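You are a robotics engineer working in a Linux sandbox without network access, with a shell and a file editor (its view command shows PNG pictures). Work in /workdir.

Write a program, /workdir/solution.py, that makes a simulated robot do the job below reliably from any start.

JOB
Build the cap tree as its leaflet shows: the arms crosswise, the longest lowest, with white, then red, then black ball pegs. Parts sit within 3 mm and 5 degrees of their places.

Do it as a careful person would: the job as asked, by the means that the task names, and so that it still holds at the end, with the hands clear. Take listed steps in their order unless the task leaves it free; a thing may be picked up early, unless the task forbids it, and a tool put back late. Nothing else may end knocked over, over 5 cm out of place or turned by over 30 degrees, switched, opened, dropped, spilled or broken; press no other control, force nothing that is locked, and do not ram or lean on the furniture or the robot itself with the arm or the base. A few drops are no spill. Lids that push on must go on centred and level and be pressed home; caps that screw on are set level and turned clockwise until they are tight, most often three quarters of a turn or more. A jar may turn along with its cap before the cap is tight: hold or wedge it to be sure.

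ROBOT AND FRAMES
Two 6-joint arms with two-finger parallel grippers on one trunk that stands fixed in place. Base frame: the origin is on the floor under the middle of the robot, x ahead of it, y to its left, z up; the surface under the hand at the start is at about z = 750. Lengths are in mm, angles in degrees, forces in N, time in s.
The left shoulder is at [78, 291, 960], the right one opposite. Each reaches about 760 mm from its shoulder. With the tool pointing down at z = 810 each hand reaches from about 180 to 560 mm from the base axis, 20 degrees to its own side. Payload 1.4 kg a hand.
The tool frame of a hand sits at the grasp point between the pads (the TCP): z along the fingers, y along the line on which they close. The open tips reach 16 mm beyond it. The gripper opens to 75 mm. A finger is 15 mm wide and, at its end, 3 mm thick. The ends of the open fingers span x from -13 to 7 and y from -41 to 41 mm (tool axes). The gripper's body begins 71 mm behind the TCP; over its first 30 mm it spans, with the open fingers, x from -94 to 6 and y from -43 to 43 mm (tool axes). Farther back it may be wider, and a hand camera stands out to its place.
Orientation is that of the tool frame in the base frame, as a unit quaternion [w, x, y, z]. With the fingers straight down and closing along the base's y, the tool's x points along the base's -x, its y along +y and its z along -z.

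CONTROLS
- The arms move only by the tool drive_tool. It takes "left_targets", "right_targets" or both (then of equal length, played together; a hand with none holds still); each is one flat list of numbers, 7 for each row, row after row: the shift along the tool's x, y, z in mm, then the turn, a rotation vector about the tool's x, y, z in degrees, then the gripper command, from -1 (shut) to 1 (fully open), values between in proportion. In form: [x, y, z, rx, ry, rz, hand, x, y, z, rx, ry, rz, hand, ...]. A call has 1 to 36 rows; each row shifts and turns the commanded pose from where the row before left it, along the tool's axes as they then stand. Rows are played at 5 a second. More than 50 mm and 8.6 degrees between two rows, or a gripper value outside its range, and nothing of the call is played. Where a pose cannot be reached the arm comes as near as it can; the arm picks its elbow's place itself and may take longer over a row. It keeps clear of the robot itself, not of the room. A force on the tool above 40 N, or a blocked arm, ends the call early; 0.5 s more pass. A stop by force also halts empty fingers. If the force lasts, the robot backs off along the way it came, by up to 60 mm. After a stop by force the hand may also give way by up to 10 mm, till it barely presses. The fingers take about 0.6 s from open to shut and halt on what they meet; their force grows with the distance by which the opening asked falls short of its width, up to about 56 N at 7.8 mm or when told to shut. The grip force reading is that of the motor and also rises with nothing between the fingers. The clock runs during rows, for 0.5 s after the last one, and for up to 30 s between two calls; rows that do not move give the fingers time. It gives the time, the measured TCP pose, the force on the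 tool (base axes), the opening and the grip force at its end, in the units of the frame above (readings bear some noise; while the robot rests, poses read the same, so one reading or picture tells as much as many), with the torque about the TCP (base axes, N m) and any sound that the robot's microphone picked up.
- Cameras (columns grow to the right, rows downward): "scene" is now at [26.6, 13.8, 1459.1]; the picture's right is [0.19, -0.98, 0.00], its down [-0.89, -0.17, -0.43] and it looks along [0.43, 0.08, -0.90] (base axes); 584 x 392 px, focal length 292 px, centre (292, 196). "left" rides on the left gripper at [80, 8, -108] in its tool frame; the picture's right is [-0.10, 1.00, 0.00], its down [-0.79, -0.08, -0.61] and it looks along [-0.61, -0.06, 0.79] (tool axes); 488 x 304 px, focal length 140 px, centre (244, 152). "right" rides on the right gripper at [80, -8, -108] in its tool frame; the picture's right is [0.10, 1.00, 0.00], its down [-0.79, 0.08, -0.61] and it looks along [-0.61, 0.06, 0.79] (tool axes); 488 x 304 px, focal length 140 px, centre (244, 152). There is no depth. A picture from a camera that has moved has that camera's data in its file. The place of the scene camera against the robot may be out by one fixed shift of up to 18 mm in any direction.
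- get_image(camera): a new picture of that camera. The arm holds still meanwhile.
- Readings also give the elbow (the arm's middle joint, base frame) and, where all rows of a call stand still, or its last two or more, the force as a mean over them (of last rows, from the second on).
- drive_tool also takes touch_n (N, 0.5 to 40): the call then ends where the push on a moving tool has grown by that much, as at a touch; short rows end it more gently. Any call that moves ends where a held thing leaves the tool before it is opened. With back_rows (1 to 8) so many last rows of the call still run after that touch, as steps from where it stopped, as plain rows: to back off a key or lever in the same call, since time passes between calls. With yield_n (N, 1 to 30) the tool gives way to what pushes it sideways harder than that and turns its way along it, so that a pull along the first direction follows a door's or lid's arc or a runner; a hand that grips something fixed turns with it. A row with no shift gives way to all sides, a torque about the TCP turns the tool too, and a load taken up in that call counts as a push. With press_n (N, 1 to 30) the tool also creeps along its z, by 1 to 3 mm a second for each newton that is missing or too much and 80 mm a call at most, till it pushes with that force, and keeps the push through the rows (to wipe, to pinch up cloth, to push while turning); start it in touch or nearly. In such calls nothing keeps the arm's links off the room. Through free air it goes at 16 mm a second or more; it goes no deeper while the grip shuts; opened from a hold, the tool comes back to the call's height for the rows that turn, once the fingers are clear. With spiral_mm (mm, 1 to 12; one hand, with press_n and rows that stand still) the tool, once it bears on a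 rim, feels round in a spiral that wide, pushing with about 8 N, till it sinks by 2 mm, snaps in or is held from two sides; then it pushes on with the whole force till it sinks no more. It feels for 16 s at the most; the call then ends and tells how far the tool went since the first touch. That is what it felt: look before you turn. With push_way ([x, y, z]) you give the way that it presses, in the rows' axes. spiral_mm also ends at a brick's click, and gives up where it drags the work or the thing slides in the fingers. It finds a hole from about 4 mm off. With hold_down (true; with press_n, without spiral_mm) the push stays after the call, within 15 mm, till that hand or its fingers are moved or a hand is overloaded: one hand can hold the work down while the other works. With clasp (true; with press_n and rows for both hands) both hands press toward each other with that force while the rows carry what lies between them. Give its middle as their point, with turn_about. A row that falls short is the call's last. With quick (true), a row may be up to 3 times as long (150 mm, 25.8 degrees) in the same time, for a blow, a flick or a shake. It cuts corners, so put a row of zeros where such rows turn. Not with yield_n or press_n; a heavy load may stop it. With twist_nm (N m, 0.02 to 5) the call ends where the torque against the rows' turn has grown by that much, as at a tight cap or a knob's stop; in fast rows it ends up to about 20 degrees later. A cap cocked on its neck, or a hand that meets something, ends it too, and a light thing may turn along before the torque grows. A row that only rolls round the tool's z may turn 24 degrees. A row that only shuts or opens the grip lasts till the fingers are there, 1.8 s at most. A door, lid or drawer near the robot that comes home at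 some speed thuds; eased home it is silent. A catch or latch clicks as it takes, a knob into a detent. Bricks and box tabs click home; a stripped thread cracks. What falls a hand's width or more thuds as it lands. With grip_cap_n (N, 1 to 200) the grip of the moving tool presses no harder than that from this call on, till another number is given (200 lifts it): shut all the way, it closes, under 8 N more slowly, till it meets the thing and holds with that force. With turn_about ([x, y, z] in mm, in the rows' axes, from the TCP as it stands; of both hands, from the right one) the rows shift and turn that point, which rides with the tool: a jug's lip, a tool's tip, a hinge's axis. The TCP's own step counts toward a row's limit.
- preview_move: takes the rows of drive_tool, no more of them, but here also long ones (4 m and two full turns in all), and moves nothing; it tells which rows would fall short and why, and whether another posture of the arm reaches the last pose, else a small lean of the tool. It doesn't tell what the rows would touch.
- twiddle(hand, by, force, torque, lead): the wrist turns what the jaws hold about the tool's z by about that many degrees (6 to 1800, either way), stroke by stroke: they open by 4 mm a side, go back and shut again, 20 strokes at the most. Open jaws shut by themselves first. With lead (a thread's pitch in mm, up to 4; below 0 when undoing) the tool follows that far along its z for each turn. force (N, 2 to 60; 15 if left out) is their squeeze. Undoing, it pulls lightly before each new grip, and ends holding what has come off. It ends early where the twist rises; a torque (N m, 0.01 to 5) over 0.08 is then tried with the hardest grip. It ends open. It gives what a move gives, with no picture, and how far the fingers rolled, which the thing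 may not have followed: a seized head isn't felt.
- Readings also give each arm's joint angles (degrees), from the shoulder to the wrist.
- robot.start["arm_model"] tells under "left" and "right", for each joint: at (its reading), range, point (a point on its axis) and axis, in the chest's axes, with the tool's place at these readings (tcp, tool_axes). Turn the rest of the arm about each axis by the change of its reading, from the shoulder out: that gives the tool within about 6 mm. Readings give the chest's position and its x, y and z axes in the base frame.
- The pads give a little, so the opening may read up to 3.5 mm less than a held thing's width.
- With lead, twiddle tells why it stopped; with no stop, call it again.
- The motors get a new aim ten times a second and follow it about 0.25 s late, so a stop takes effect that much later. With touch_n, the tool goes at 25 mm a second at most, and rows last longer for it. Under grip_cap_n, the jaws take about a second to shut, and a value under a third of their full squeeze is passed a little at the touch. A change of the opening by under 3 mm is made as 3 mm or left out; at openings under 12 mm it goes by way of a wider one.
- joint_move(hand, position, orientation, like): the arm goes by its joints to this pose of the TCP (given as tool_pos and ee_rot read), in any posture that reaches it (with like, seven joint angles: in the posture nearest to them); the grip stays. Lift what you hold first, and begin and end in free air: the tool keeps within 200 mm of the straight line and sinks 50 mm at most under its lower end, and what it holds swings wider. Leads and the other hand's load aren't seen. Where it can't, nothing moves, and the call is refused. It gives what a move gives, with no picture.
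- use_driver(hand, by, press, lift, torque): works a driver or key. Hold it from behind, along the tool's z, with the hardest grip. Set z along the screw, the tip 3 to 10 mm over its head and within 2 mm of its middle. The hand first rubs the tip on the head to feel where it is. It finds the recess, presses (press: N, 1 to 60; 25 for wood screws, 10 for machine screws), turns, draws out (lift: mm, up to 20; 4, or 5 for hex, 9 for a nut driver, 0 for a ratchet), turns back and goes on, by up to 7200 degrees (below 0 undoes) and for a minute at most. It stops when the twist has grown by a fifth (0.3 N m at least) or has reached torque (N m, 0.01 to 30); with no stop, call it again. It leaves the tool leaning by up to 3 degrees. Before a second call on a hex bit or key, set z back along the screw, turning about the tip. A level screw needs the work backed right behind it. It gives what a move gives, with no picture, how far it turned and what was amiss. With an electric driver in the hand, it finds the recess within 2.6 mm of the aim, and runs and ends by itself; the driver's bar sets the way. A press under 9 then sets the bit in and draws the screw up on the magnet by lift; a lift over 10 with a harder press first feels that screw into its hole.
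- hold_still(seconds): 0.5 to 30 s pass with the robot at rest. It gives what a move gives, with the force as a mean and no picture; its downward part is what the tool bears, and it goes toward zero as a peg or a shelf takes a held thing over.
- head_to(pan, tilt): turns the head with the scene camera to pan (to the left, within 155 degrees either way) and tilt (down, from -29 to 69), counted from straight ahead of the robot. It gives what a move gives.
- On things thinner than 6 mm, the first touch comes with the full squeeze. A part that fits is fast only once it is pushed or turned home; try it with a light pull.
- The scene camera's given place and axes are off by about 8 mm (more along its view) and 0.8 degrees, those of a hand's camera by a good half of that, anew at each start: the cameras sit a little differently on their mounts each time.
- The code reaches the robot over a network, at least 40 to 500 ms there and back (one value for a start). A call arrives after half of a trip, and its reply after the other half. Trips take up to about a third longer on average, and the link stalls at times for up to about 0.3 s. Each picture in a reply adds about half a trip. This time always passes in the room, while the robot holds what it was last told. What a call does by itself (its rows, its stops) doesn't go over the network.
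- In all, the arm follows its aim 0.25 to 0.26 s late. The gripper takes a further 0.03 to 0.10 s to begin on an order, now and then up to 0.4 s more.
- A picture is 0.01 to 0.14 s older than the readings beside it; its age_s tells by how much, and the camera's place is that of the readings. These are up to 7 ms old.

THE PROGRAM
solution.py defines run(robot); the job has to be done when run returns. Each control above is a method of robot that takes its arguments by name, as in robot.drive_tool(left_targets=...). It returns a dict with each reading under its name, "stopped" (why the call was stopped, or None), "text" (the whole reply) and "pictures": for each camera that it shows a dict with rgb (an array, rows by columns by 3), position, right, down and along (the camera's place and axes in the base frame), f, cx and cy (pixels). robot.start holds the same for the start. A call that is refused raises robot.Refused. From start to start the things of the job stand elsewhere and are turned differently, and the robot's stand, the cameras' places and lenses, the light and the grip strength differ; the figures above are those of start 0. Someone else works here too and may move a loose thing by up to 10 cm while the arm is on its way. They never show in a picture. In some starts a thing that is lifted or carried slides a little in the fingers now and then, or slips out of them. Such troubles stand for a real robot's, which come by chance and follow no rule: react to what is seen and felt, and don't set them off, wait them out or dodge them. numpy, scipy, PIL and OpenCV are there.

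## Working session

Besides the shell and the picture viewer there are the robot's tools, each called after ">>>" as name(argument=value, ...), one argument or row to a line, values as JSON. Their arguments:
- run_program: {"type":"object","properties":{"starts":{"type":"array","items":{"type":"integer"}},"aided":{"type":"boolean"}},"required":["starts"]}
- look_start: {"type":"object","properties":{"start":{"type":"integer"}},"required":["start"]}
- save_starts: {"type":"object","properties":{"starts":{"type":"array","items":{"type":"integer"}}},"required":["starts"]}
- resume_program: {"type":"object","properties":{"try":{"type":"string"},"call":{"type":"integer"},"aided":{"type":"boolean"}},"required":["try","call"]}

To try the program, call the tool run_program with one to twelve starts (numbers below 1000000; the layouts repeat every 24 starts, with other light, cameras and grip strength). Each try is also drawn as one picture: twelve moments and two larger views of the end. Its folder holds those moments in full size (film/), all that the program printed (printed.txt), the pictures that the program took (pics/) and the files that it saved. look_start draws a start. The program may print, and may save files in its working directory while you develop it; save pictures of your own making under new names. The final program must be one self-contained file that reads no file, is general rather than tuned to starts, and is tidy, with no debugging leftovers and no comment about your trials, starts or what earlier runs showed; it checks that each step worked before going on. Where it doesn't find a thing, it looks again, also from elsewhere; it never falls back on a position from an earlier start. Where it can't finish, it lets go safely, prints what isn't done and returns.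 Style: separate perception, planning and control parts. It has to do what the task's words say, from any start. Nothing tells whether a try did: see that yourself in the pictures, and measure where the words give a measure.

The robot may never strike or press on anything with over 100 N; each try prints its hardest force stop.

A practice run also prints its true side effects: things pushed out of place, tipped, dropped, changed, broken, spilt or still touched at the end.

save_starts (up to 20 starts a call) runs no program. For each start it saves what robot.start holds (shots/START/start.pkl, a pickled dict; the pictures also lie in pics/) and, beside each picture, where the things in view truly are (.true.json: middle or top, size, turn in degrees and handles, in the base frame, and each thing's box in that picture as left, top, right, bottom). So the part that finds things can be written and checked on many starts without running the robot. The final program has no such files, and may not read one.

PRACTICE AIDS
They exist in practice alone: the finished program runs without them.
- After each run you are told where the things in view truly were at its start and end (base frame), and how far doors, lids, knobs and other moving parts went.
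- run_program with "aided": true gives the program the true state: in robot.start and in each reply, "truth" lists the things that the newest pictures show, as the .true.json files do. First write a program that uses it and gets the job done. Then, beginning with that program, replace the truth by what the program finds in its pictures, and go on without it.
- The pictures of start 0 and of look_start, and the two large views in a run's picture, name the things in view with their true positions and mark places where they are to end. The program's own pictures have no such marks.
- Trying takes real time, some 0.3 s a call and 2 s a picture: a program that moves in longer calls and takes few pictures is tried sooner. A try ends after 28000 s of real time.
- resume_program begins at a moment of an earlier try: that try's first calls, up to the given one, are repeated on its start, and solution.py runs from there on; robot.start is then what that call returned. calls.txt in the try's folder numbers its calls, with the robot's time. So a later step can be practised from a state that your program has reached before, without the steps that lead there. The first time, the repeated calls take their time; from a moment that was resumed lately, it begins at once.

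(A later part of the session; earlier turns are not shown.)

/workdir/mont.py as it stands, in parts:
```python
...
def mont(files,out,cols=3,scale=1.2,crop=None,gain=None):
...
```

```bash
cd /workdir && ls runs/030_start103 runs/030_start103/pics | head -80 && cat runs/030_start103/calls.txt | cut -c1-220 | head -100
```

```text
runs/030_start103:
calls.txt
film
film.png
pics
printed.txt
solution.py

runs/030_start103/pics:
000_left.json
000_left.png
000_right.json
000_right.png
000_scene.json
000_scene.png
005_scene.json
005_scene.png
008_left.json
008_left.png
010_left.json
010_left.png
014_right.json
014_right.png
017_right.json
017_right.png
020_right.json
020_right.png
023_right.json
023_right.png
025_right.json
025_right.png
028_right.json
028_right.png
034_left.json
034_left.png
036_left.json
036_left.png
043_left.json
043_left.png
046_left.json
046_left.png
048_left.json
048_left.png
053_left.json
053_left.png
059_left.json
059_left.png
062_left.json
062_left.png
073_left.json
073_left.png
076_left.json
076_left.png
082_left.json
082_left.png
088_right.json
088_right.png
091_right.json
091_right.png
1 3.3 s drive_tool
2 5.5 s drive_tool
3 6.9 s head_to
4 7.2 s get_image
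5 16.4 s drive_tool
6 16.7 s get_image
7 19.5 s drive_tool
8 19.8 s get_image
9 26.7 s drive_tool
10 31.7 s drive_tool
11 32.0 s get_image
12 35.8 s drive_tool
13 36.1 s get_image
14 48.1 s drive_tool
15 48.5 s get_image
16 56.9 s drive_tool
17 57.2 s get_image
18 60.5 s drive_tool
19 60.8 s get_image
20 67.0 s drive_tool
21 67.3 s get_image
22 99.1 s drive_tool
23 101.8 s drive_tool
24 105.3 s drive_tool
25 105.6 s get_image
26 108.0 s drive_tool
27 108.3 s get_image
28 110.4 s drive_tool
29 111.4 s drive_tool
30 112.5 s drive_tool
31 114.1 s drive_tool
32 115.6 s drive_tool
33 115.9 s get_image
34 121.0 s drive_tool
35 121.3 s get_image
36 123.8 s drive_tool
37 124.1 s get_image
38 125.7 s drive_tool
39 126.8 s drive_tool
40 127.8 s drive_tool
41 128.1 s get_image
42 129.7 s drive_tool
43 130.8 s drive_tool
44 131.8 s drive_tool
45 132.8 s drive_tool
46 134.5 s drive_tool
47 134.8 s get_image
48 138.2 s drive_tool
49 138.5 s get_image
50 140.5 s drive_tool
51 142.0 s drive_tool
52 143.4 s drive_tool
53 144.9 s drive_tool
54 146.2 s drive_tool
55 147.2 s drive_tool
56 148.2 s drive_tool
57 149.7 s drive_tool
58 150.0 s get_image
59 151.5 s drive_tool
60 153.0 s drive_tool
61 153.3 s get_image
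62 154.8 s drive_tool
63 156.1 s drive_tool
64 157.8 s drive_tool
65 159.9 s drive_tool
66 160.2 s get_image
67 169.5 s drive_tool
68 174.0 s drive_tool
69 179.9 s drive_tool
70 180.2 s get_image
71 182.2 s drive_tool
72 183.2 s drive_tool
73 183.6 s get_image
74 185.5 s drive_tool
75 186.5 s drive_tool
76 187.6 s drive_tool
77 189.2 s drive_tool
78 191.0 s drive_tool
79 192.9 s drive_tool
80 194.7 s drive_tool
81 196.3 s drive_tool
82 221.7 s drive_tool
83 223.5 s drive_tool
```

View /workdir/runs/030_start103/film.png

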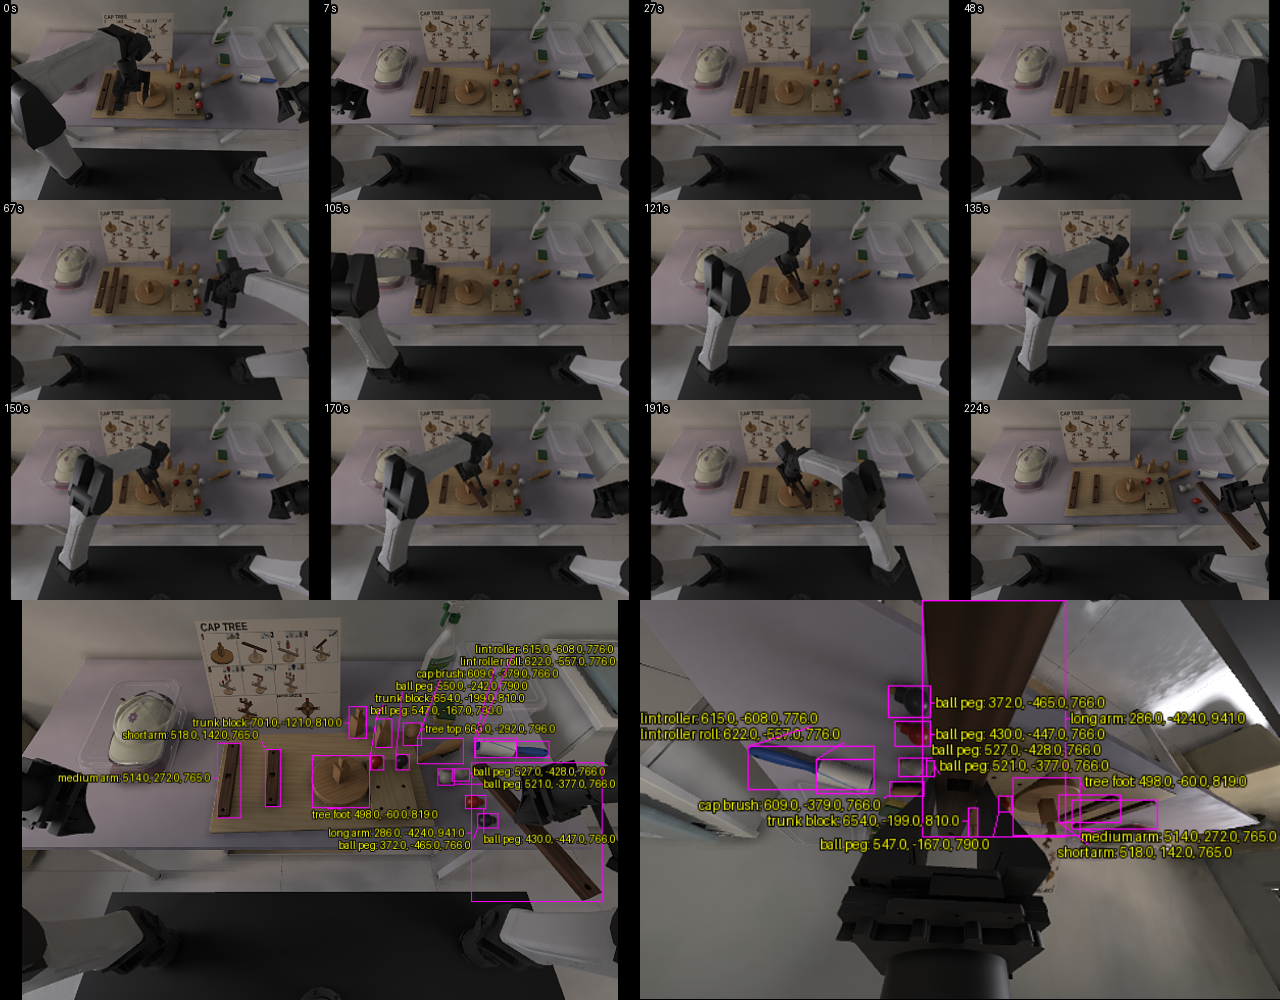

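```bash
cd /workdir && cat src/m_handling.py src/n_job.py
```

```text
# =============================================================================
# Control: picking up, seating and letting go
# =============================================================================

PROBE_DEPTH, CHAMFER, PUSH_LAG, TOUCH_FORCE, RELIEF = 6.0, 1.4, 3.5, 4.5, 6.0
# How far the camera may misjudge a held part's range, and how much nearer than it is a ball looks.
RANGE_DOUBT, BALL_BIAS = 4.0, 0.9
# Degrees: a turn that takes up all of an arm's play on its tenon, and how far pictures may misjudge the foot.
FEEL_TURN, HEADING_DOUBT = 5.6, 3.5
# Where a part is tried when it does not go in: along the camera's sight, across it, and turned.
PECKS = [(0, 0, 0), (0, 0, 0), (-1.8, 0, 0), (1.8, 0, 0), (0, 1.8, 2), (0, -1.8, -2), (0, 0, 0), (-3.4, 0, 0),
         (3.4, 0, 0), (-1.9, -2, 2), (1.9, 2, -2), (-1.9, 2, 0), (1.9, -2, 0), (0, 3.5, 0), (0, -3.5, 0)]


class Handler:
    """One hand at work on one body.

    `target` is the tool pose that it is working toward, `grasp` the body's pose in the hand that this was planned for.
    """

    def __init__(self, rig, hand, body, grips):
        self.rig, self.belief, self.tracker = rig, rig.belief, rig.tracker
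        self.hand, self.arm, self.body, self.grips = hand, rig.arms[hand], body, grips
        self.target, self.grasp, self.engaged, self.failures = None, None, False, 0

    @property
    def holding(self):
        return self.body in self.belief.riders(self.hand)

    # ---- picking up

    def _reach(self, grip, look):
        """Bring the hand to this grip on the body; `look` is called at the halts on the way."""
        body = self.body

        def tool(share):
            T = body.T @ grip
            return shifted(T, share * self.grips.retreat(T, body.T))

        self.target = tool(0)
        self.arm.set_opening(self.grips.opening)
        self.rig.travel(self.hand, self.belief.joints_for(self.hand, tool(1)))
        for share, within in ((0.4, 1.5), (0, 0.5)):
            look()
            self.engaged = True
            self.arm.settle(tool(share), within)

    def shove(self, grip, place):
        """Push the body along the ground to the place, and see where it has got to."""
        arm, body = self.arm, self.body
        self._reach(grip, lambda: self.rig.look(self.hand))
        slack = spread((5, 6, 0.3), (0.3, 0.3, 4), body.T[:3, :3])
        way = place.T[:3, 3] - body.T[:3, 3]
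        self.belief.displace(body, place.T, slack)
        arm.slide(shifted(arm.tool, way + PUSH_GAP * unit(way)), 5.0)
        arm.slide(shifted(arm.tool, -PUSH_GAP * unit(way)))
        self.get_clear()
        self.tracker.recapture(self.rig.look(self.hand), body, 4 * slack)
        debug_body(self.rig, "shoved", body)  #DBG

    def drag(self, grip, place):
        """Slide a body that is too heavy to lift along the board to the place, with some of its weight taken."""
        arm, body = self.arm, self.body
        self._take(grip)
        try:
            arm.push(shifted(arm.tool, RELIEF * Z), 3)
            for _ in range(2):
                arm.push(place.T @ inv(body.local), 6)
            arm.relax()
        finally:
            if self.holding:
                self.belief.attach(body, None)
                self.belief.loosen(body, spread(2, (1, 1, 3)))
        self.get_clear()
        self.tracker.recapture(self.rig.look(self.hand), body, spread((5, 5, 1), (1, 1, 5)), 6)
        self.tracker.rest_on_ground(body)
        debug_body(self.rig, "dragged", body)  #DBG

    def swing(self, grip, place, yaw):
        """Take a seated peg, and with it turn its arm by that angle within the play of the arm's seat."""
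        bar, pivot = place.base, place.base.centre
        self._take(grip)
        place.part = None
        self.arm.settle(turned(self.arm.tool, yaw, pivot), 0.4)
        self.belief.displace(bar, turned(bar.T, yaw, pivot), spread(0.2, (0.3, 0.3, 0.6)))
        self._release(place)

    def pick(self, grip):
        """Take the body at this grip and lift it."""
        arm, body = self.arm, self.body
        self._take(grip)
        arm.slide(shifted(arm.tool, lift_from(body.T) * Z))
        self.engaged = False
        view = self.rig.look(self.hand)
        self.tracker.recapture(view, body, self._slip(), 10)
        self._check_load(view, self.tracker.measure(view, body))
        debug_body(self.rig, "held", body)  #DBG
        note("   local", body.name, np.degrees(np.arcsin(body.local[1, :3])))  #DBG

    def _confirm(self, planned):
        """Check with a picture that the body lies as it did when the grip was chosen."""
        body, view = self.body, self.rig.look(self.hand)
        slack = spread((12, 8, 0.5), (0.4, 0.7, 4), body.T[:3, :3])
        fit = view.fits[body]
        if self.tracker.recapture(view, body, slack if body.kind == "arm" else spread((7, 7, 1), (6, 6, 12)), 12):
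            if body.kind == "arm":
                self.belief.loosen(body, spread(2, 2))
                self.tracker.rest_on_ground(body)
            fit = self.tracker.measure(view, body)
        debug_body(self.rig, "confirm q%.2f c%.2f" % (fit.quality, fit.colour), body)  #DBG
        if fit.pixels < 60 and not fit.found:
            raise Trouble(f"the {body.name} is hidden from the {self.hand} camera")
        if not fit.found or fit.quality < 0.5:
            self.belief.forget(body)
            raise Misplaced(f"the {body.name} is not where it was")
        if self.rig.lost():
            raise Misplaced("something has been moved")
        off = gap_between(planned, body.T, body.centre)
        if norm(off[:3]) > 8 or norm(off[3:]) > 12:
            raise Shifted(f"the {body.name} lies otherwise than thought")

    def _take(self, grip):
        """Bring the hand to this grip and shut the fingers on the body."""
        arm, body, belief, planned = self.arm, self.body, self.belief, self.body.T
        self._reach(grip, lambda: self._confirm(planned))
        arm.set_opening(0)
        if not WIDTH[body.kind] - 5 < arm.opening < self.grips.opening - JAW_ROOM + 4:
            belief.forget(body)
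            raise Misplaced(f"the fingers missed the {body.name}")
        belief.attach(body, self.hand)
        belief.loosen(body, spread((0.4, 2, 0.4), (2, 1, 2), arm.tool[:3, :3]))
        if body.kind in ("foot", "arm", "block"):
            self.tracker.rest_in_jaws(body)

    def _slip(self):
        """How the body can slide and turn between the pads."""
        rocking = 6 if self.body.kind in ("peg", "top") else 1
        return spread((4, 0.5, 4), (rocking, 8, rocking), self.arm.tool[:3, :3])

    def _check_load(self, view, fit, needed=True):
        """A held body that should be in sight but does not match is looked for farther off."""
        if fit.size > 7 and not fit.found:
            if not self.tracker.recapture(view, self.body, 9 * self._slip(), 80) and needed:
                raise Trouble(f"the {self.body.name} is not seen in the hand")

    def _watch(self, place):
        """Bring the belief about the held body and the one that takes it up to date."""
        tracker, body, view = self.tracker, self.body, self.rig.look(self.hand)
        if not tracker.recapture(view, body, self._slip(), 4):
            fit = tracker.match(view, body)
            note("   in hand q%.2f c%.2f" % (fit.quality, fit.colour), fit.twist, fit.strayed)  #DBG
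            if fit.strayed:
                tracker.measure(view, body, fit)
            self._check_load(view, fit, place.depth > 0)
        debug_seat(self.rig, place, body)  #DBG
        before, now = apply(self.grasp, body.shape.centre), apply(body.local, body.shape.centre)
        if norm(now - before) > 10 or angle(self.grasp[:3, 2], body.local[:3, 2]) > 14:
            raise Shifted(f"the {body.name} has slid in the fingers")
        return view

    # ---- setting down

    def put(self, place, turn):
        """Set the held body at the place, turned there by `turn`, and let go of it."""
        def tool(height, aside=np.zeros(6)):
            seat = place.seat
            return twist(aside, seat[:3, 3]) @ shifted(seat @ turn, height * Z) @ inv(self.body.local)

        self.target, self.grasp = tool(0), self.body.local.copy()
        above = np.array([tool(place.depth + height) for height in (45, 34, 24, HOVER)])
        postures = self.belief.joints_for(self.hand, above)
        room = self.rig.room(self.hand).clearance(postures) + np.minimum(joint_margin(postures), 6) * 3
        self.rig.travel(self.hand, postures[room.argmax()])
        self._find_base(place, self._watch(place))
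        self.engaged = True
        self.arm.settle(tool(place.depth + 11), 2)
        self._watch(place)
        aside = self._enter(place, tool) if place.depth else np.zeros(6)
        self._lower(place, lambda height: tool(height, aside / 2))
        if place.base.kind == "arm":
            self._watch_touch(place)
        if place.depth and self._sunk(place) < PROBE_DEPTH:
            raise Trouble(f"the {self.body.name} sticks at the mouth of its seat")
        if place.base.kind == "foot" and self.body.kind == "arm":
            self._feel_heading(place)
        self._release(place)

    def _find_base(self, place, view):
        """Make sure that the tree stands where it is believed to."""
        foot = place.support
        if foot.kind == "foot":
            self.tracker.recapture(view, foot, spread((8, 8, 0.3), (0.1, 0.1, 6)), 6)
            fits = [self.tracker.match(view, body) for body in self.belief.family(foot)]
            there = [fit.found or fit.quality > 0.6 or fit.colour > 0.85 for fit in fits]
            if sum(fit.size * (-1 if seen else 1) for fit, seen in zip(fits, there)) > 8:
                raise Misplaced("the tree is not where it was")

    def _sight(self, place):
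        return unit(place.mouth - self.belief.frame(("camera", self.hand))[:3, 3])

    def _height(self, place):
        return place.offset(self.body, place.seat)[2]

    def _sunk(self, place):
        return place.depth - self._height(place)

    def _enter(self, place, tool):
        """Start the body into its seat. Returns the twist aside at which it went in."""
        arm, ahead = self.arm, unit(self._sight(place) * [1, 1, 0])
        bias = BALL_BIAS * (self.body.kind == "peg")
        for along, across, yaw in PECKS:
            aside = np.r_[(along - bias) * ahead + across * np.cross(Z, ahead), 0, 0, yaw]
            arm.settle(tool(place.depth + 4, aside), 0.8)
            self._watch(place)
            arm.settle(tool(place.depth + 3, aside), 0.35, 4)
            debug_seat(self.rig, place, self.body, arm.reply, "ready")  #DBG
            if self._probe(place, tool(place.depth - PROBE_DEPTH, aside)):
                return aside
            note("MISS", self.body.name, along, across, yaw)  #DBG
            self._learn_from_rim(place)
            debug_seat(self.rig, place, self.body, None, "rim")  #DBG
            arm.push(shifted(arm.tool, (PROBE_DEPTH + 3) * Z), 4)
            self._allow_for_touch(place)
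            self._let_rest(place)
        raise Trouble(f"the {self.body.name} does not go into its seat")

    def _probe(self, place, T):
        """Feel down toward T, and work in a body that has begun to enter. Returns whether it has gone into its seat."""
        resistance = self.arm.upthrust + TOUCH_FORCE
        if self._feel_down(place, T, resistance):
            return True
        if self._sunk(place) < CHAMFER:
            return False
        self.arm.wiggle(2.5)
        note("   wiggle")  #DBG
        return self._feel_down(place, T, resistance)

    def _feel_down(self, place, T, resistance):
        arm = self.arm
        for _ in range(3):
            if arm.upthrust < resistance and self._sunk(place) < PROBE_DEPTH - 2:
                arm.push(T, 2.5)
        debug_seat(self.rig, place, self.body, arm.reply, "probe")  #DBG
        self._watch_touch(place)
        return self._sunk(place) > PROBE_DEPTH * (0.5 if arm.upthrust < resistance else 0.75)

    def _watch_touch(self, place):
        """See how far the body has gone in. A peg that has missed its hole has tipped the loose arm down instead."""
        tipped = place.tipped(self._sunk(place)) if place.base.kind == "arm" else None
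        self._allow_for_touch(place)
        view = self._watch(place)
        if tipped is not None:
            self.tracker.prefer(view, place.base, tipped)
            debug_seat(self.rig, place, self.body, None, "touch")  #DBG

    def _learn_from_rim(self, place):
        """A body that has missed is down on the rim of its seat. If it looks higher, its range has been misjudged."""
        if self._sunk(place) < 0:
            belief, doubt = self.belief, np.r_[RANGE_DOUBT * self._sight(place), 0, 0, 0]
            belief.loosen(self.body, np.outer(doubt, doubt))
            belief.settle(belief.between(self.body, place.base, place.mouth)[0][2:3], [self._sunk(place)], [1.0])

    def _allow_for_touch(self, place):
        """A touch may tip a loose arm and shift the foot a little."""
        if place.base.kind == "arm":
            self.belief.loosen(place.base, spread(0.2, (0.5, 2.5, 0.7), place.base.T[:3, :3]))
        if place.support.kind == "foot":
            self.belief.loosen(place.support, spread((0.3, 0.3, 0.02), (0.03, 0.03, 0.08)))

    def _let_rest(self, place):
        """Once the touch is over, a tipped arm lies flat again."""
        if place.base.kind == "arm":
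            self.tracker.rest_in_seat(place.bearer)

    def _lower(self, place, tool):
        """Go down till the body rests."""
        for _ in range(12):
            target = max(self._height(place) - 7, -0.5)
            stopped = self.arm.push(tool(target), 2.5)
            note("   lower", target, self._height(place))  #DBG
            if stopped or target < 0 or self._height(place) > target + PUSH_LAG:
                break
        self.arm.ease_off()

    def _feel_heading(self, place):
        """Turn the first arm either way against the tenon's flanks. Midway between them lies the foot's heading."""
        arm, belief, body, foot = self.arm, self.belief, self.body, place.support
        pivot, stops = place.T[:3, 3], []
        for way in (1, -1):
            arm.relax()
            if arm.push(turned(arm.tool, way * FEEL_TURN, pivot), 8):
                return
            belief.loosen(foot, spread((1.5, 1.5, 0.05), (0.03, 0.03, HEADING_DOUBT)))
            belief.loosen(body, spread(0.5, (0.3, 0.3, 1.5)))
            self.tracker.measure(self.rig.look(self.hand), body)
            stops.append(body.T)
        play = gap_between(stops[1], stops[0], pivot)[5] / 2
        note("   FEEL play %.2f" % play, place.offset(body, place.T), "true", [t['yaw'] for t in self.rig.truth if t['name'] in ('tree foot', 'long arm')])  #DBG
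        belief.settle(belief.between(body, foot, pivot)[0][5:], [-play - place.offset(body, place.T)[5]], [0.15])
        arm.relax()
        arm.push(turned(arm.tool, play, pivot), 8)

    def _release(self, place):
        body, belief = self.body, self.belief
        debug_seat(self.rig, place, body, self.arm.reply, "down")  #DBG
        belief.attach(body, None)
        fall = self._height(place) * Z * (place.depth > 0)
        belief.displace(body, shifted(body.T, -fall), spread(1.2, 1.5) if place.depth else spread(2.5, 5))
        self._allow_for_touch(place)
        self.get_clear()
        self._let_rest(place)
        view = self.rig.look(self.hand)
        self.tracker.recapture(view, body, spread(5, 7), 6, fall)
        debug_seat(self.rig, place, body, None, "after")  #DBG
        if not self.tracker.match(view, body).found:
            belief.forget(body)
            raise Misplaced(f"the {body.name} did not stay where it was put")
        if place.support.kind == "board":
            self.tracker.rest_on_ground(body)
        elif not self.tracker.adopt(place):
            raise Trouble(f"the {body.name} does not sit right")

    def get_clear(self):
        """Draw the hand away from its work: straight up with a load, else opened and as far as there is room."""
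        if not self.engaged:
            return
        if not self.holding:
            self.arm.set_opening(self.grips.opening)
        T = self.arm.tool
        way = Z * 35 if self.holding else self.grips.retreat(T, np.eye(4))
        ends = np.array([shifted(T, share * way) for share in (1, 0.8, 0.6, 0.4)])
        postures = self.belief.joints_for(self.hand, ends)
        self.engaged = False
        self.arm.slide(ends[np.minimum(self.rig.room(self.hand).clearance(postures), 6).argmax()])


# =============================================================================
# The job
# =============================================================================

MOST_STEPS, MOST_TROUBLES, MOST_SEARCHES, MOST_SWINGS = 70, 20, 8, 3
# An arm counts as square to the foot when its pegs are this near to their places (mm).
SQUARE = 1.4


class Job:
    """Fills the tree's places one after another, and recovers from what goes wrong."""

    def __init__(self, robot):
        self.rig = Rig(robot)
        self.belief, self.scout = self.rig.belief, Scout(self.rig)
        self.places, self.fetched, self.handler, self.goal = [], Counter(), None, None
        self.unsure, self.checks, self.done = True, 0, False

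    def build(self):
        troubles = 0
        for _ in range(MOST_STEPS):
            troubles += not self._attempt(self._step)
            if self.done or troubles > MOST_TROUBLES or self.scout.vain >= MOST_SEARCHES:
                break

    def leave(self):
        """End with the hands empty and clear, and say how things stand."""
        for patient in (True, False, False):
            self._attempt(self._empty_hand, patient)
        for hand in SIDE:
            self._attempt(self.rig.park, hand)
        left = [place.name for place in self.places if not place.part] if self.places else PART_NAMES[1:]
        print("The cap tree is built." if self.done else "Not done: " + (", ".join(left) or "the last check") + ".")
        debug_end(self)  #DBG

    def _attempt(self, action, *arguments):
        """Run an action, and take note of its trouble. Returns whether it went well."""
        try:
            action(*arguments)
            return True
        except Exception as trouble:
            print(f"{type(trouble).__name__}: {trouble}.")
            debug_trace(trouble)  #DBG
            note("TROUBLE", trouble)  #DBG
            debug_state(self, "t%d" % _N[0])  #DBG
            self.unsure = self.unsure or type(trouble) not in (Trouble, Shifted)
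            if self.handler and not isinstance(trouble, Shifted):
                self.rig.space.shunned.append((self.handler.hand, self.handler.target))
                self.handler.failures += 1
            return False

    def _step(self):
        """Do the next thing that is needed."""
        if self.handler:
            self._empty_hand(self.handler.failures < 2)
            return
        if self.unsure or self.rig.lost() or self.scout.missing():
            self.scout.survey(self.places)
            self.unsure = False
            debug_state(self)  #DBG
        for place in self.places:
            if place.part not in self.belief.bodies:
                self.rig.tracker.adopt(place)
        if self.scout.missing():
            raise Misplaced("not found: " + ", ".join(self.scout.missing()))
        if self.places and all(place.part for place in self.places):
            self._check_tree()
            return
        move, goal = self._next_move()
        self._carry_out(move, goal)
        if goal.part and goal.base.kind == "arm" and len(self.belief.riders(goal.base)) == 2:
            self._square_up(goal)

    def _next_move(self):
        """The next move, and the place that it serves."""
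        belief, space = self.belief, self.rig.space
        if any(place.part for place in self.places):
            plan = Rehearsal(belief, space, self.places)
        else:
            plan = plan_tree(belief, space, belief.of_kind("foot")[0])
            move = Move(HOPELESS) if self.places else better_stand(belief, space, plan)
            self.places = plan.places
            if move.body:
                return move, move.place
        note("PLAN", " ".join("%s %.1f%s" % (p.name[0] + p.name.split()[-1][0], plan.costs[p], "E" * (plan.parts[p] in plan.early)) for p in plan.places))  #DBG
        for place in plan.places[1:]:
            body = plan.parts[place]
            if body in plan.early and self.fetched[body] < 2:
                move = self.rig.planner(body).fetch(place, HOPELESS, plan.planner(body, place))
                if move.body:
                    return move, place
        place = plan.places[0]
        planner = self.rig.planner(plan.parts[place])
        move = planner.direct(place) if self.fetched[planner.body] >= 3 else Move(HOPELESS)
        move = move if move.body else planner.bring(place)
        if not move.body:
            raise Misplaced(f"no way to bring the {place.name} to its place")
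        return move, place

    def _carry_out(self, move, goal):
        debug_move(move, goal)  #DBG
        self.handler, self.goal = Handler(self.rig, move.hand, move.body, move.grips), goal
        if move.turn is None:
            self.handler.shove(move.grip, move.place)
        elif move.body.kind == "foot":
            self.handler.drag(move.grip, move.place)
        else:
            self.handler.pick(move.grip)
            self.fetched[move.body] += move.place is not goal
            self._deliver(move.place)
        self.handler = None

    def _deliver(self, place):
        """Set the held body at the place, planning anew whenever it has slid in the fingers."""
        for _ in range(3):
            move = self._load_planner().direct(place)
            if not move.body:
                break
            try:
                return self.handler.put(place, move.turn)
            except Shifted:
                note("TROUBLE slid")  #DBG
                self.handler.get_clear()
        raise Shifted(f"the {place.name} sits badly in the hand")

    def _square_up(self, place):
        """By the peg at this place, swing the arm that has just got it square to the foot."""
        bar = place.bearer
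        for _ in range(MOST_SWINGS):
            self.scout.overview()
            yaw = bar.offset(bar.part, bar.T)[5]
            note("   square yaw", yaw, "true", debug_yaw(self, bar))  #DBG
            move = self.rig.planner(place.part).direct(place)
            if norm(np.radians(yaw) * place.local[:2, 3]) < SQUARE or not move.body:
                break
            self.handler = Handler(self.rig, move.hand, move.body, move.grips)
            self.handler.swing(move.grip, place, -yaw)
            self.handler = None

    def _load_planner(self):
        return self.rig.planner(self.handler.body, present_grip(self.handler.body, self.handler.grips))

    def _empty_hand(self, patient):
        """After trouble, get the hand clear and set down what it holds: if `patient`, where it serves later."""
        handler = self.handler
        if not handler:
            return
        handler.get_clear()
        if handler.holding:
            planner, move = self._load_planner(), Move(HOPELESS)
            if patient:
                move = planner.detour(self.goal, HOPELESS, self.rig.planner(handler.body))
            move = move if move.body else planner.set_down()
            if not move.body:
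                raise Trouble(f"no place to set the {handler.body.name} down")
            debug_move(move, None)  #DBG
            handler.put(move.place, move.turn)
        self.handler = None

    def _check_tree(self):
        """With the hands clear, see that every part still sits in its place."""
        self.scout.overview()
        gone = [place.name for place in self.places if self.rig.misses[place.part]]
        self.checks += 1
        if gone and self.checks < 3:
            raise Misplaced("not seen on the tree: " + ", ".join(gone))
        self.done = True


def run(robot):
    job = Job(robot)
    job.build()
    job.leave()
```

```bash
cd /workdir && cat src/j_arms.py src/k_rig.py src/l_scout.py
```

```text
# =============================================================================
# Control: the arms
# =============================================================================

# Only where the arm has met something do its soft joints trail by more than this (mm, degrees) with this force (N).
BUMP_LAG, BUMP_FORCE = np.array([9.0, 3.0]), 7.0
# Friction alone strains a free arm less than this; more means that a stop has shifted the robot's command.
FREE_STRAIN = 0.4


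class Trouble(Exception):
    """A step did not go as planned."""


class Misplaced(Trouble):
    """A thing is not where it was believed to be."""


class Shifted(Trouble):
    """A thing has been found a little way from where the plan had it."""


class Arm:
    """Moves one hand. Poses given to it are where the tool is truly to be."""

    def __init__(self, robot, belief, hand):
        self.robot, self.belief, self.hand = robot, belief, hand
        self.aim, self.grip, self.force = tool_reading(robot.start, hand), 1.0, np.zeros(3)

    @property
    def tool(self):
        return self.belief.frame(self.hand)

    @property
    def reading(self):
        return forward(self.hand, self.belief.joints[self.hand])[0]

    @property
    def opening(self):
        return self.belief.opening[self.hand]

    @property
    def upthrust(self):
        return self.force[2]

    @property
    def strain(self):
        """How far the tool trails its command, which counts less where no force shows. Above 1 it has met something."""
        lag = gap_between(self.reading, self.aim, self.reading[:3, 3])
        return (norm(lag.reshape(2, 3), axis=1) / BUMP_LAG).max() * (1 if norm(self.force) > BUMP_FORCE else 0.55)

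    def play(self, aims, **options):
        """Send the commanded pose through the aims, a row each. Returns whether it was stopped."""
        for first in range(0, len(aims), 36):
            rows = []
            for aim in aims[first:first + 36]:
                step, self.aim = inv(self.aim) @ aim, aim
                rows += [*step[:3, 3], *rotvec(step[:3, :3]), self.grip]
            reply = self.robot.drive_tool(**{f"{self.hand}_targets": [float(x) for x in rows]}, **options)
            self.belief.read(reply)
            self.force = np.array(reply[f"{self.hand}_ft_force"])
            stopped = reply["stopped"] or any("out of reach" in key for key in reply)
            self.reply = reply  #DBG
            note("play", self.hand, len(rows) // 7, options, "lag", gap_between(self.reading, self.aim, self.reading[:3, 3]), "F", np.array(reply[self.hand + "_ft_force"]), "gap", self.opening, stopped)  #DBG
            self.aim = self.reading if stopped else self.aim
            self._check_hold()
            if stopped:
                return True
        return False

    def _check_hold(self):
        for body in self.belief.riders(self.hand):
            if self.opening < WIDTH[body.kind] - 6:
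                self.belief.forget(body)
                raise Misplaced(f"the {body.name} slipped out of the fingers")

    def follow(self, path, pace):
        """Go along a path of joint angles, at most `pace` mm a row. After a bump, go back some way."""
        if self.strain > FREE_STRAIN:
            self.aim = self.reading
        if self._trace(path, pace) or self.strain > 1:
            reached = norm((path - self.belief.joints[self.hand]) * JOINT_REACH, axis=1).argmin()
            self._trace(np.vstack([inverse(self.hand, self.aim), path[reached::-1][:6]]), 20.0)
            self.aim = self.reading
            raise Trouble(f"the {self.hand} arm met something on its way")

    def _trace(self, path, pace):
        tools = forward(self.hand, path)[0]
        steps = [max(norm(b[:3, 3] - a[:3, 3]) / pace, norm(rotvec(a[:3, :3].T @ b[:3, :3])) / (pace / 5.5))
                 for a, b in zip(tools, tools[1:])]
        along = np.r_[0, np.cumsum(steps)]
        t = np.linspace(0, 1, int(1.25 * along[-1]) + 3)[1:]
        marks = along[-1] * (t - 0.25 * np.sin(2 * np.pi * t) / (2 * np.pi))
        q = np.stack([np.interp(marks, along, path[:, k]) for k in range(6)], -1)
        return self.play(forward(self.hand, q)[0])

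    def _shift_aim(self, step, pace):
        n = int(max(norm(step[:3]) / pace, norm(step[3:]) / (pace / 4))) + 1
        return self.play([twist(step * k / n, self.aim[:3, 3]) @ self.aim for k in range(1, n + 1)])

    def push(self, T, pace):
        """Go straight to a pose nearby, by the difference to where the tool is now; it may touch something."""
        q = self.belief.joints_for(self.hand, T)
        if joint_margin(q) < 0.5:
            raise Trouble(f"the {self.hand} hand does not reach that far")
        return self._shift_aim(gap_between(self.reading, forward(self.hand, q)[0], self.reading[:3, 3]), pace)

    def slide(self, T, pace=10.0):
        """Like `push`, through free room. After a bump, go back."""
        before, strain = self.reading, self.strain
        if self.push(T, pace) or self.strain > max(1, strain + 0.25):
            self._shift_aim(gap_between(self.aim, before, self.aim[:3, 3]), pace)
            self.aim = self.reading
            raise Trouble(f"the {self.hand} hand met something")

    def settle(self, T, within=0.5, tries=3):
        """Go to a pose nearby and correct for the joints' friction."""
        for _ in range(tries):
            self.slide(T)
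            off = gap_between(self.tool, T, T[:3, 3])
            if max(norm(off[:3]), norm(off[3:])) < within or self.strain > 0.7:
                break

    def wiggle(self, radius):
        """Send the command once round a small level circle, and back to its middle."""
        self.play([shifted(self.aim, rot(turn * Z) @ X * radius) for turn in range(0, 361, 45)] + [self.aim])

    def relax(self):
        """Take the command back to where the tool is."""
        self._shift_aim(gap_between(self.aim, self.reading, self.aim[:3, 3]), 10.0)

    def ease_off(self):
        """Take back the command that presses the tool down."""
        self._shift_aim(np.r_[0, 0, max(self.reading[2, 3] - self.aim[2, 3] - 1, 0), 0, 0, 0], 10.0)

    def set_opening(self, opening):
        self.grip = float(np.clip(2 * opening / FULL_OPENING - 1, -1, 1))
        self.play([self.aim] * 3)


# =============================================================================
# Control: the robot as a whole
# =============================================================================

class Rig:
    """The robot together with what is believed: it takes pictures and moves the hands through free room."""

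    def __init__(self, robot):
        self.robot, self.belief, self.space = robot, Belief(robot.start), Space()
        self.tracker, self.misses = Tracker(self.belief), Counter()
        self.arms = {hand: Arm(robot, self.belief, hand) for hand in SIDE}

    def picture(self, camera):
        reply = self.robot.get_image(camera=camera)
        self.truth = truth_of(reply)  #DBG
        return self.tracker.frame(camera, reply["pictures"][camera])

    def look(self, camera):
        """A new view, learned from. `misses` counts how often in a row a body in plain sight was not there."""
        view = self.tracker.absorb(self.picture(camera))
        for body, fit in view.fits.items():
            absent = fit.pixels > 120 and fit.colour < 0.15 and fit.quality < 0.5
            self.misses[body] = 0 if fit.found else self.misses[body] + absent
        debug_view(self, view)  #DBG
        return view

    def lost(self):
        return [body for body in self.belief.bodies if self.misses[body] >= 2 and body.kind != "board"]

    def held(self, hand):
        return next(iter(self.belief.riders(hand)), None)

    def planner(self, body, grips=None):
        return Planner(self.belief, self.space, self.belief.bodies, body, grips)

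    def room(self, hand):
        belief, load = self.belief, self.held(hand)
        return Room(belief, self.space, [body for body in belief.bodies if body is not load], hand,
                    belief.opening[hand], load and (load.shape, load.local), belief.joints[other(hand)])

    def travel(self, hand, goal):
        """Go to these joint angles; the other hand makes way first."""
        self.park(other(hand))
        self._go(hand, goal)

    def park(self, hand):
        if np.abs(self.belief.joints[hand] - PARKED[hand]).max() > 4:
            self._go(hand, PARKED[hand])

    def _go(self, hand, goal):
        start = self.belief.joints[hand]
        path = self.room(hand).route(start, goal) if self.belief.bodies else np.linspace(start, goal, 20)
        if path is None:
            raise Trouble(f"no free way for the {hand} arm")
        self.arms[hand].follow(path, 26.0 if self.held(hand) else 38.0)

    def view_of(self, point, distance, slope, avoid=(), hands=None):
        """A view of the point from a hand's camera, not from near the `avoid` views; None if there is none."""
        for hand in hands or sorted(SIDE, key=lambda hand: norm(point - SHOULDER[hand])):
            self.park(other(hand))
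            room, start = self.room(hand), self.belief.joints[hand]
            for goal in room.vantage(point, distance, slope, start, [view.eye for view in avoid])[:4]:
                path = room.route(start, goal)
                if path is not None:
                    self.arms[hand].follow(path, 38.0)
                    return self.look(hand)
        return None

# =============================================================================
# Control: looking for the parts
# =============================================================================

HEAD_POSES = [(0, 60), (0, 50), (15, 66), (-15, 66)]
# Points of the board's frame that each hand looks at on its tour.
TOURS = {"left": [(0, 90, 0), (30, 250, 0)], "right": [(-30, -130, 0), (50, -300, 0)]}
# Distance and slope of the camera's sight.
TOUR_VIEW, CLOSE_VIEW = (350.0, 78.0), (215.0, 52.0)


class Scout:
    """Finds the things, and finds them again when they have been moved.

    `decoys` are things that look like parts while none is missing; `vain` counts the latest surveys that fell short.
    """

    def __init__(self, rig):
        self.rig, self.belief, self.tracker = rig, rig.belief, rig.tracker
        self.views, self.decoys, self.surveys, self.vain = [], [], 0, 0
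        self.rng = np.random.default_rng(0)

    def missing(self):
        return list((Counter(PART_NAMES) - Counter(body.name for body in self.belief.bodies)).elements())

    def survey(self, places):
        """Look over the table with all cameras: drop what is gone, find what is missing, map the rest."""
        rig, scatter = self.rig, 45.0 * min(self.surveys, 2)
        if self.vain > 1:
            self._drop_doubtful()
        self.surveys += 1
        self.views = [self.overview()]
        self._drop_gone()
        for body in self._find([name for name in self.missing() if name == "foot" or name in ARM_LENGTH]):
            if body.merit > 0.6:
                self._take_in(body)
        self._map_clutter()
        for hand, points in TOURS.items():
            for point in apply(self.tracker.board.T, points) + at_level(self.rng.uniform(-1, 1, (2, 2)) * scatter, 0):
                self.views += filter(None, [rig.view_of(point, *TOUR_VIEW, hands=[hand])])
        self._drop_gone()
        for place in places:
            known = self.belief.bodies
            if place.name in self.missing() and place.part not in known and place.base in known:
                self._find_seated(place)
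        self._complete(self.decoys if self.vain < 4 else [])
        self.vain = self.vain + 1 if self.missing() else 0
        if not self.vain and not self.decoys:
            self.decoys = self._find(["block", "top"])

    def overview(self):
        """A view from the head, with the hands out of the way."""
        rig = self.rig
        for hand in SIDE:
            rig.park(hand)
        if self.belief.bodies:
            return rig.look("scene")
        for pan, tilt in HEAD_POSES:
            rig.robot.head_to(pan=pan, tilt=tilt)
            view = rig.picture("scene")
            T = find_board(view)
            if T is not None:
                self.belief.add(Body("board", T), spread(6, 1), ("camera", "scene"))
                self.tracker.rest_on_ground(self.tracker.board)
                return self.tracker.absorb(view)
        raise Trouble("the board was not found")

    def _find(self, names, ruled_out=()):
        return find_parts(self.tracker.renew(self.views), self.belief.bodies + list(ruled_out), names)

    def _take_in(self, body):
        self.belief.add(body, rest_spread(body), self.tracker.board)
        self.tracker.rest_on_ground(body)
        debug_body(self.rig, "take in %.2f" % body.merit, body)  #DBG

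    def _drop_doubtful(self):
        """Forget the loose parts that were never plain to see: one of them may have been taken for another."""
        for body in [body for body in self.belief.bodies if body.parent is None and body.merit < 0.68]:
            if body.kind in ("block", "top", "peg"):
                self.belief.forget(body)

    def _drop_gone(self):
        """Forget the bodies that most views show not to be there any more, with all that they bear."""
        for body in self.belief.bodies[1:]:
            family = self.belief.family(body)
            fits = [view.fits[member] for view in self.views for member in family if member in view.fits]
            fits = [fit for fit in fits if fit.pixels > 60 and (fit.size > 5 or fit.colour < 0.2)]
            if body in self.belief.bodies and fits and np.mean([fit.colour * fit.found for fit in fits]) < 0.12:
                note("gone", body.name, body.centre)  #DBG
                if body.kind == "foot" and self.belief.riders(body):
                    self._find_tree(body)
                else:
                    for member in family[::-1]:
                        self.belief.forget(member)
        self.rig.misses.clear()

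    def _find_tree(self, foot):
        """Find the foot again, with all that it bears."""
        family = self.belief.family(foot)
        views, others = self.tracker.renew(self.views), [body for body in self.belief.bodies if body not in family]
        fits = []
        for guess, yaw in product(rank_parts(views, others, [foot.name])[:2], range(-90, 90, 6)):
            motion = twist(np.r_[guess.centre - foot.centre, 0, 0, yaw], foot.centre)
            fit = fit_things(views, [(body.shape, motion @ body.T) for body in family], guess.centre,
                             spread((4, 4, 1), (0.3, 0.3, 4)), [body.solid for body in others])
            fits.append((fit.score, fit.quality, fit.motion @ motion @ foot.T))
        _, quality, T = max(fits, key=lambda fit: fit[0], default=(0, 0, None))
        if quality < 0.45:
            raise Misplaced("the tree was not found")
        self.belief.displace(foot, T, spread((3, 3, 0.5), (0.2, 0.2, 2)))
        for view in views:
            view.fits = {body: fit for body, fit in view.fits.items() if body not in family}

    def _find_seated(self, place):
        """Take in a missing part if it turns out to be at this place of the tree."""
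        views, others = self.tracker.renew(self.views), [body.solid for body in self.belief.bodies]
        body = Body(place.name, place.seat)
        fit = fit_things(views, [body.solid], body.centre, spread((2, 2, 5), 3), others)
        body = Body(place.name, fit.motion @ body.T)
        shares, pixels = np.transpose([colour_match(view, body, others) for view in views])
        if fit.quality > 0.5 and shares @ pixels > 0.4 * pixels.sum():
            self.belief.add(body, spread(2, 3), place.base)
            self.tracker.adopt(place)

    def _map_clutter(self):
        clutter = Clutter()
        clutter.carve(self.tracker.renew(self.views), self.belief.bodies)
        self.rig.space.set_clutter(clutter)
        self.clutter = clutter  #DBG

    def _complete(self, ruled_out):
        """Take in the parts that are plain to see, and inspect the doubtful candidates."""
        for _ in range(5):
            found = self._find(self.missing(), ruled_out)
            doubtful = [b for b in found if b.merit < 0.62 or angle(b.axis, Z) > 12 or b.colour == "black"]
            for body in found:
                if body not in doubtful:
                    self._take_in(body)
            self._map_clutter()
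            ruled_out = ruled_out + [body for body in doubtful if not self._inspect(body)]
            if not found or not self.missing():
                break
        self._map_clutter()

    def _inspect(self, suspect):
        """Look closely at a candidate from two sides, and take in the missing part that lies there, if any."""
        close = []
        for _ in range(2):
            close += filter(None, [self.rig.view_of(suspect.centre, *CLOSE_VIEW, avoid=close)])
        views = self.tracker.renew(close if len(close) > 1 else close + self.views)
        self.views += close
        names = [name for name in self.missing() if Body(name, np.eye(4)).colour == suspect.colour]
        best = rank_parts(views, self.belief.bodies, names, suspect)[:1]
        if best and best[0].merit > max(0.59 - 0.03 * self.vain, 0.5):
            self._take_in(best[0])
            return True
        return False
```

```bash
cd /workdir && cat mont.py && python3 -c "
from mont import mont
import glob
fs=[f'runs/030_start103/pics/{n}.png' for n in ['046_left','048_left','053_left','059_left','062_left','073_left','076_left','082_left','088_right','091_right']]
mont(fs,'m103.png',3,1.0)
"; ls runs/030_start103/film
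```

```text
import cv2,numpy as np,sys,glob,os
def mont(files,out,cols=3,scale=1.2,crop=None,gain=None):
    ims=[]
    for f in files:
        i=cv2.imread(f) if isinstance(f,str) else f
        if crop: i=i[crop[1]:crop[3],crop[0]:crop[2]]
        g=gain or min(3,200/max(np.percentile(i,98),1))
        i=cv2.resize(np.clip(i*float(g),0,255).astype('uint8'),None,fx=scale,fy=scale,interpolation=cv2.INTER_CUBIC)
        if isinstance(f,str): cv2.putText(i,os.path.basename(f),(2,12),0,0.45,(0,255,255),1)
        ims.append(i)
    H=max(i.shape[0] for i in ims);W=max(i.shape[1] for i in ims)
    ims=[cv2.copyMakeBorder(i,0,H-i.shape[0],0,W-i.shape[1],0) for i in ims]
    while len(ims)%cols: ims.append(ims[0]*0)
    cv2.imwrite(out,np.vstack([np.hstack(ims[r:r+cols]) for r in range(0,len(ims),cols)]))
00_0s.png
01_7s.png
02_27s.png
03_48s.png
04_67s.png
05_105s.png
06_121s.png
07_135s.png
08_150s.png
09_170s.png
10_191s.png
11_224s.png
```

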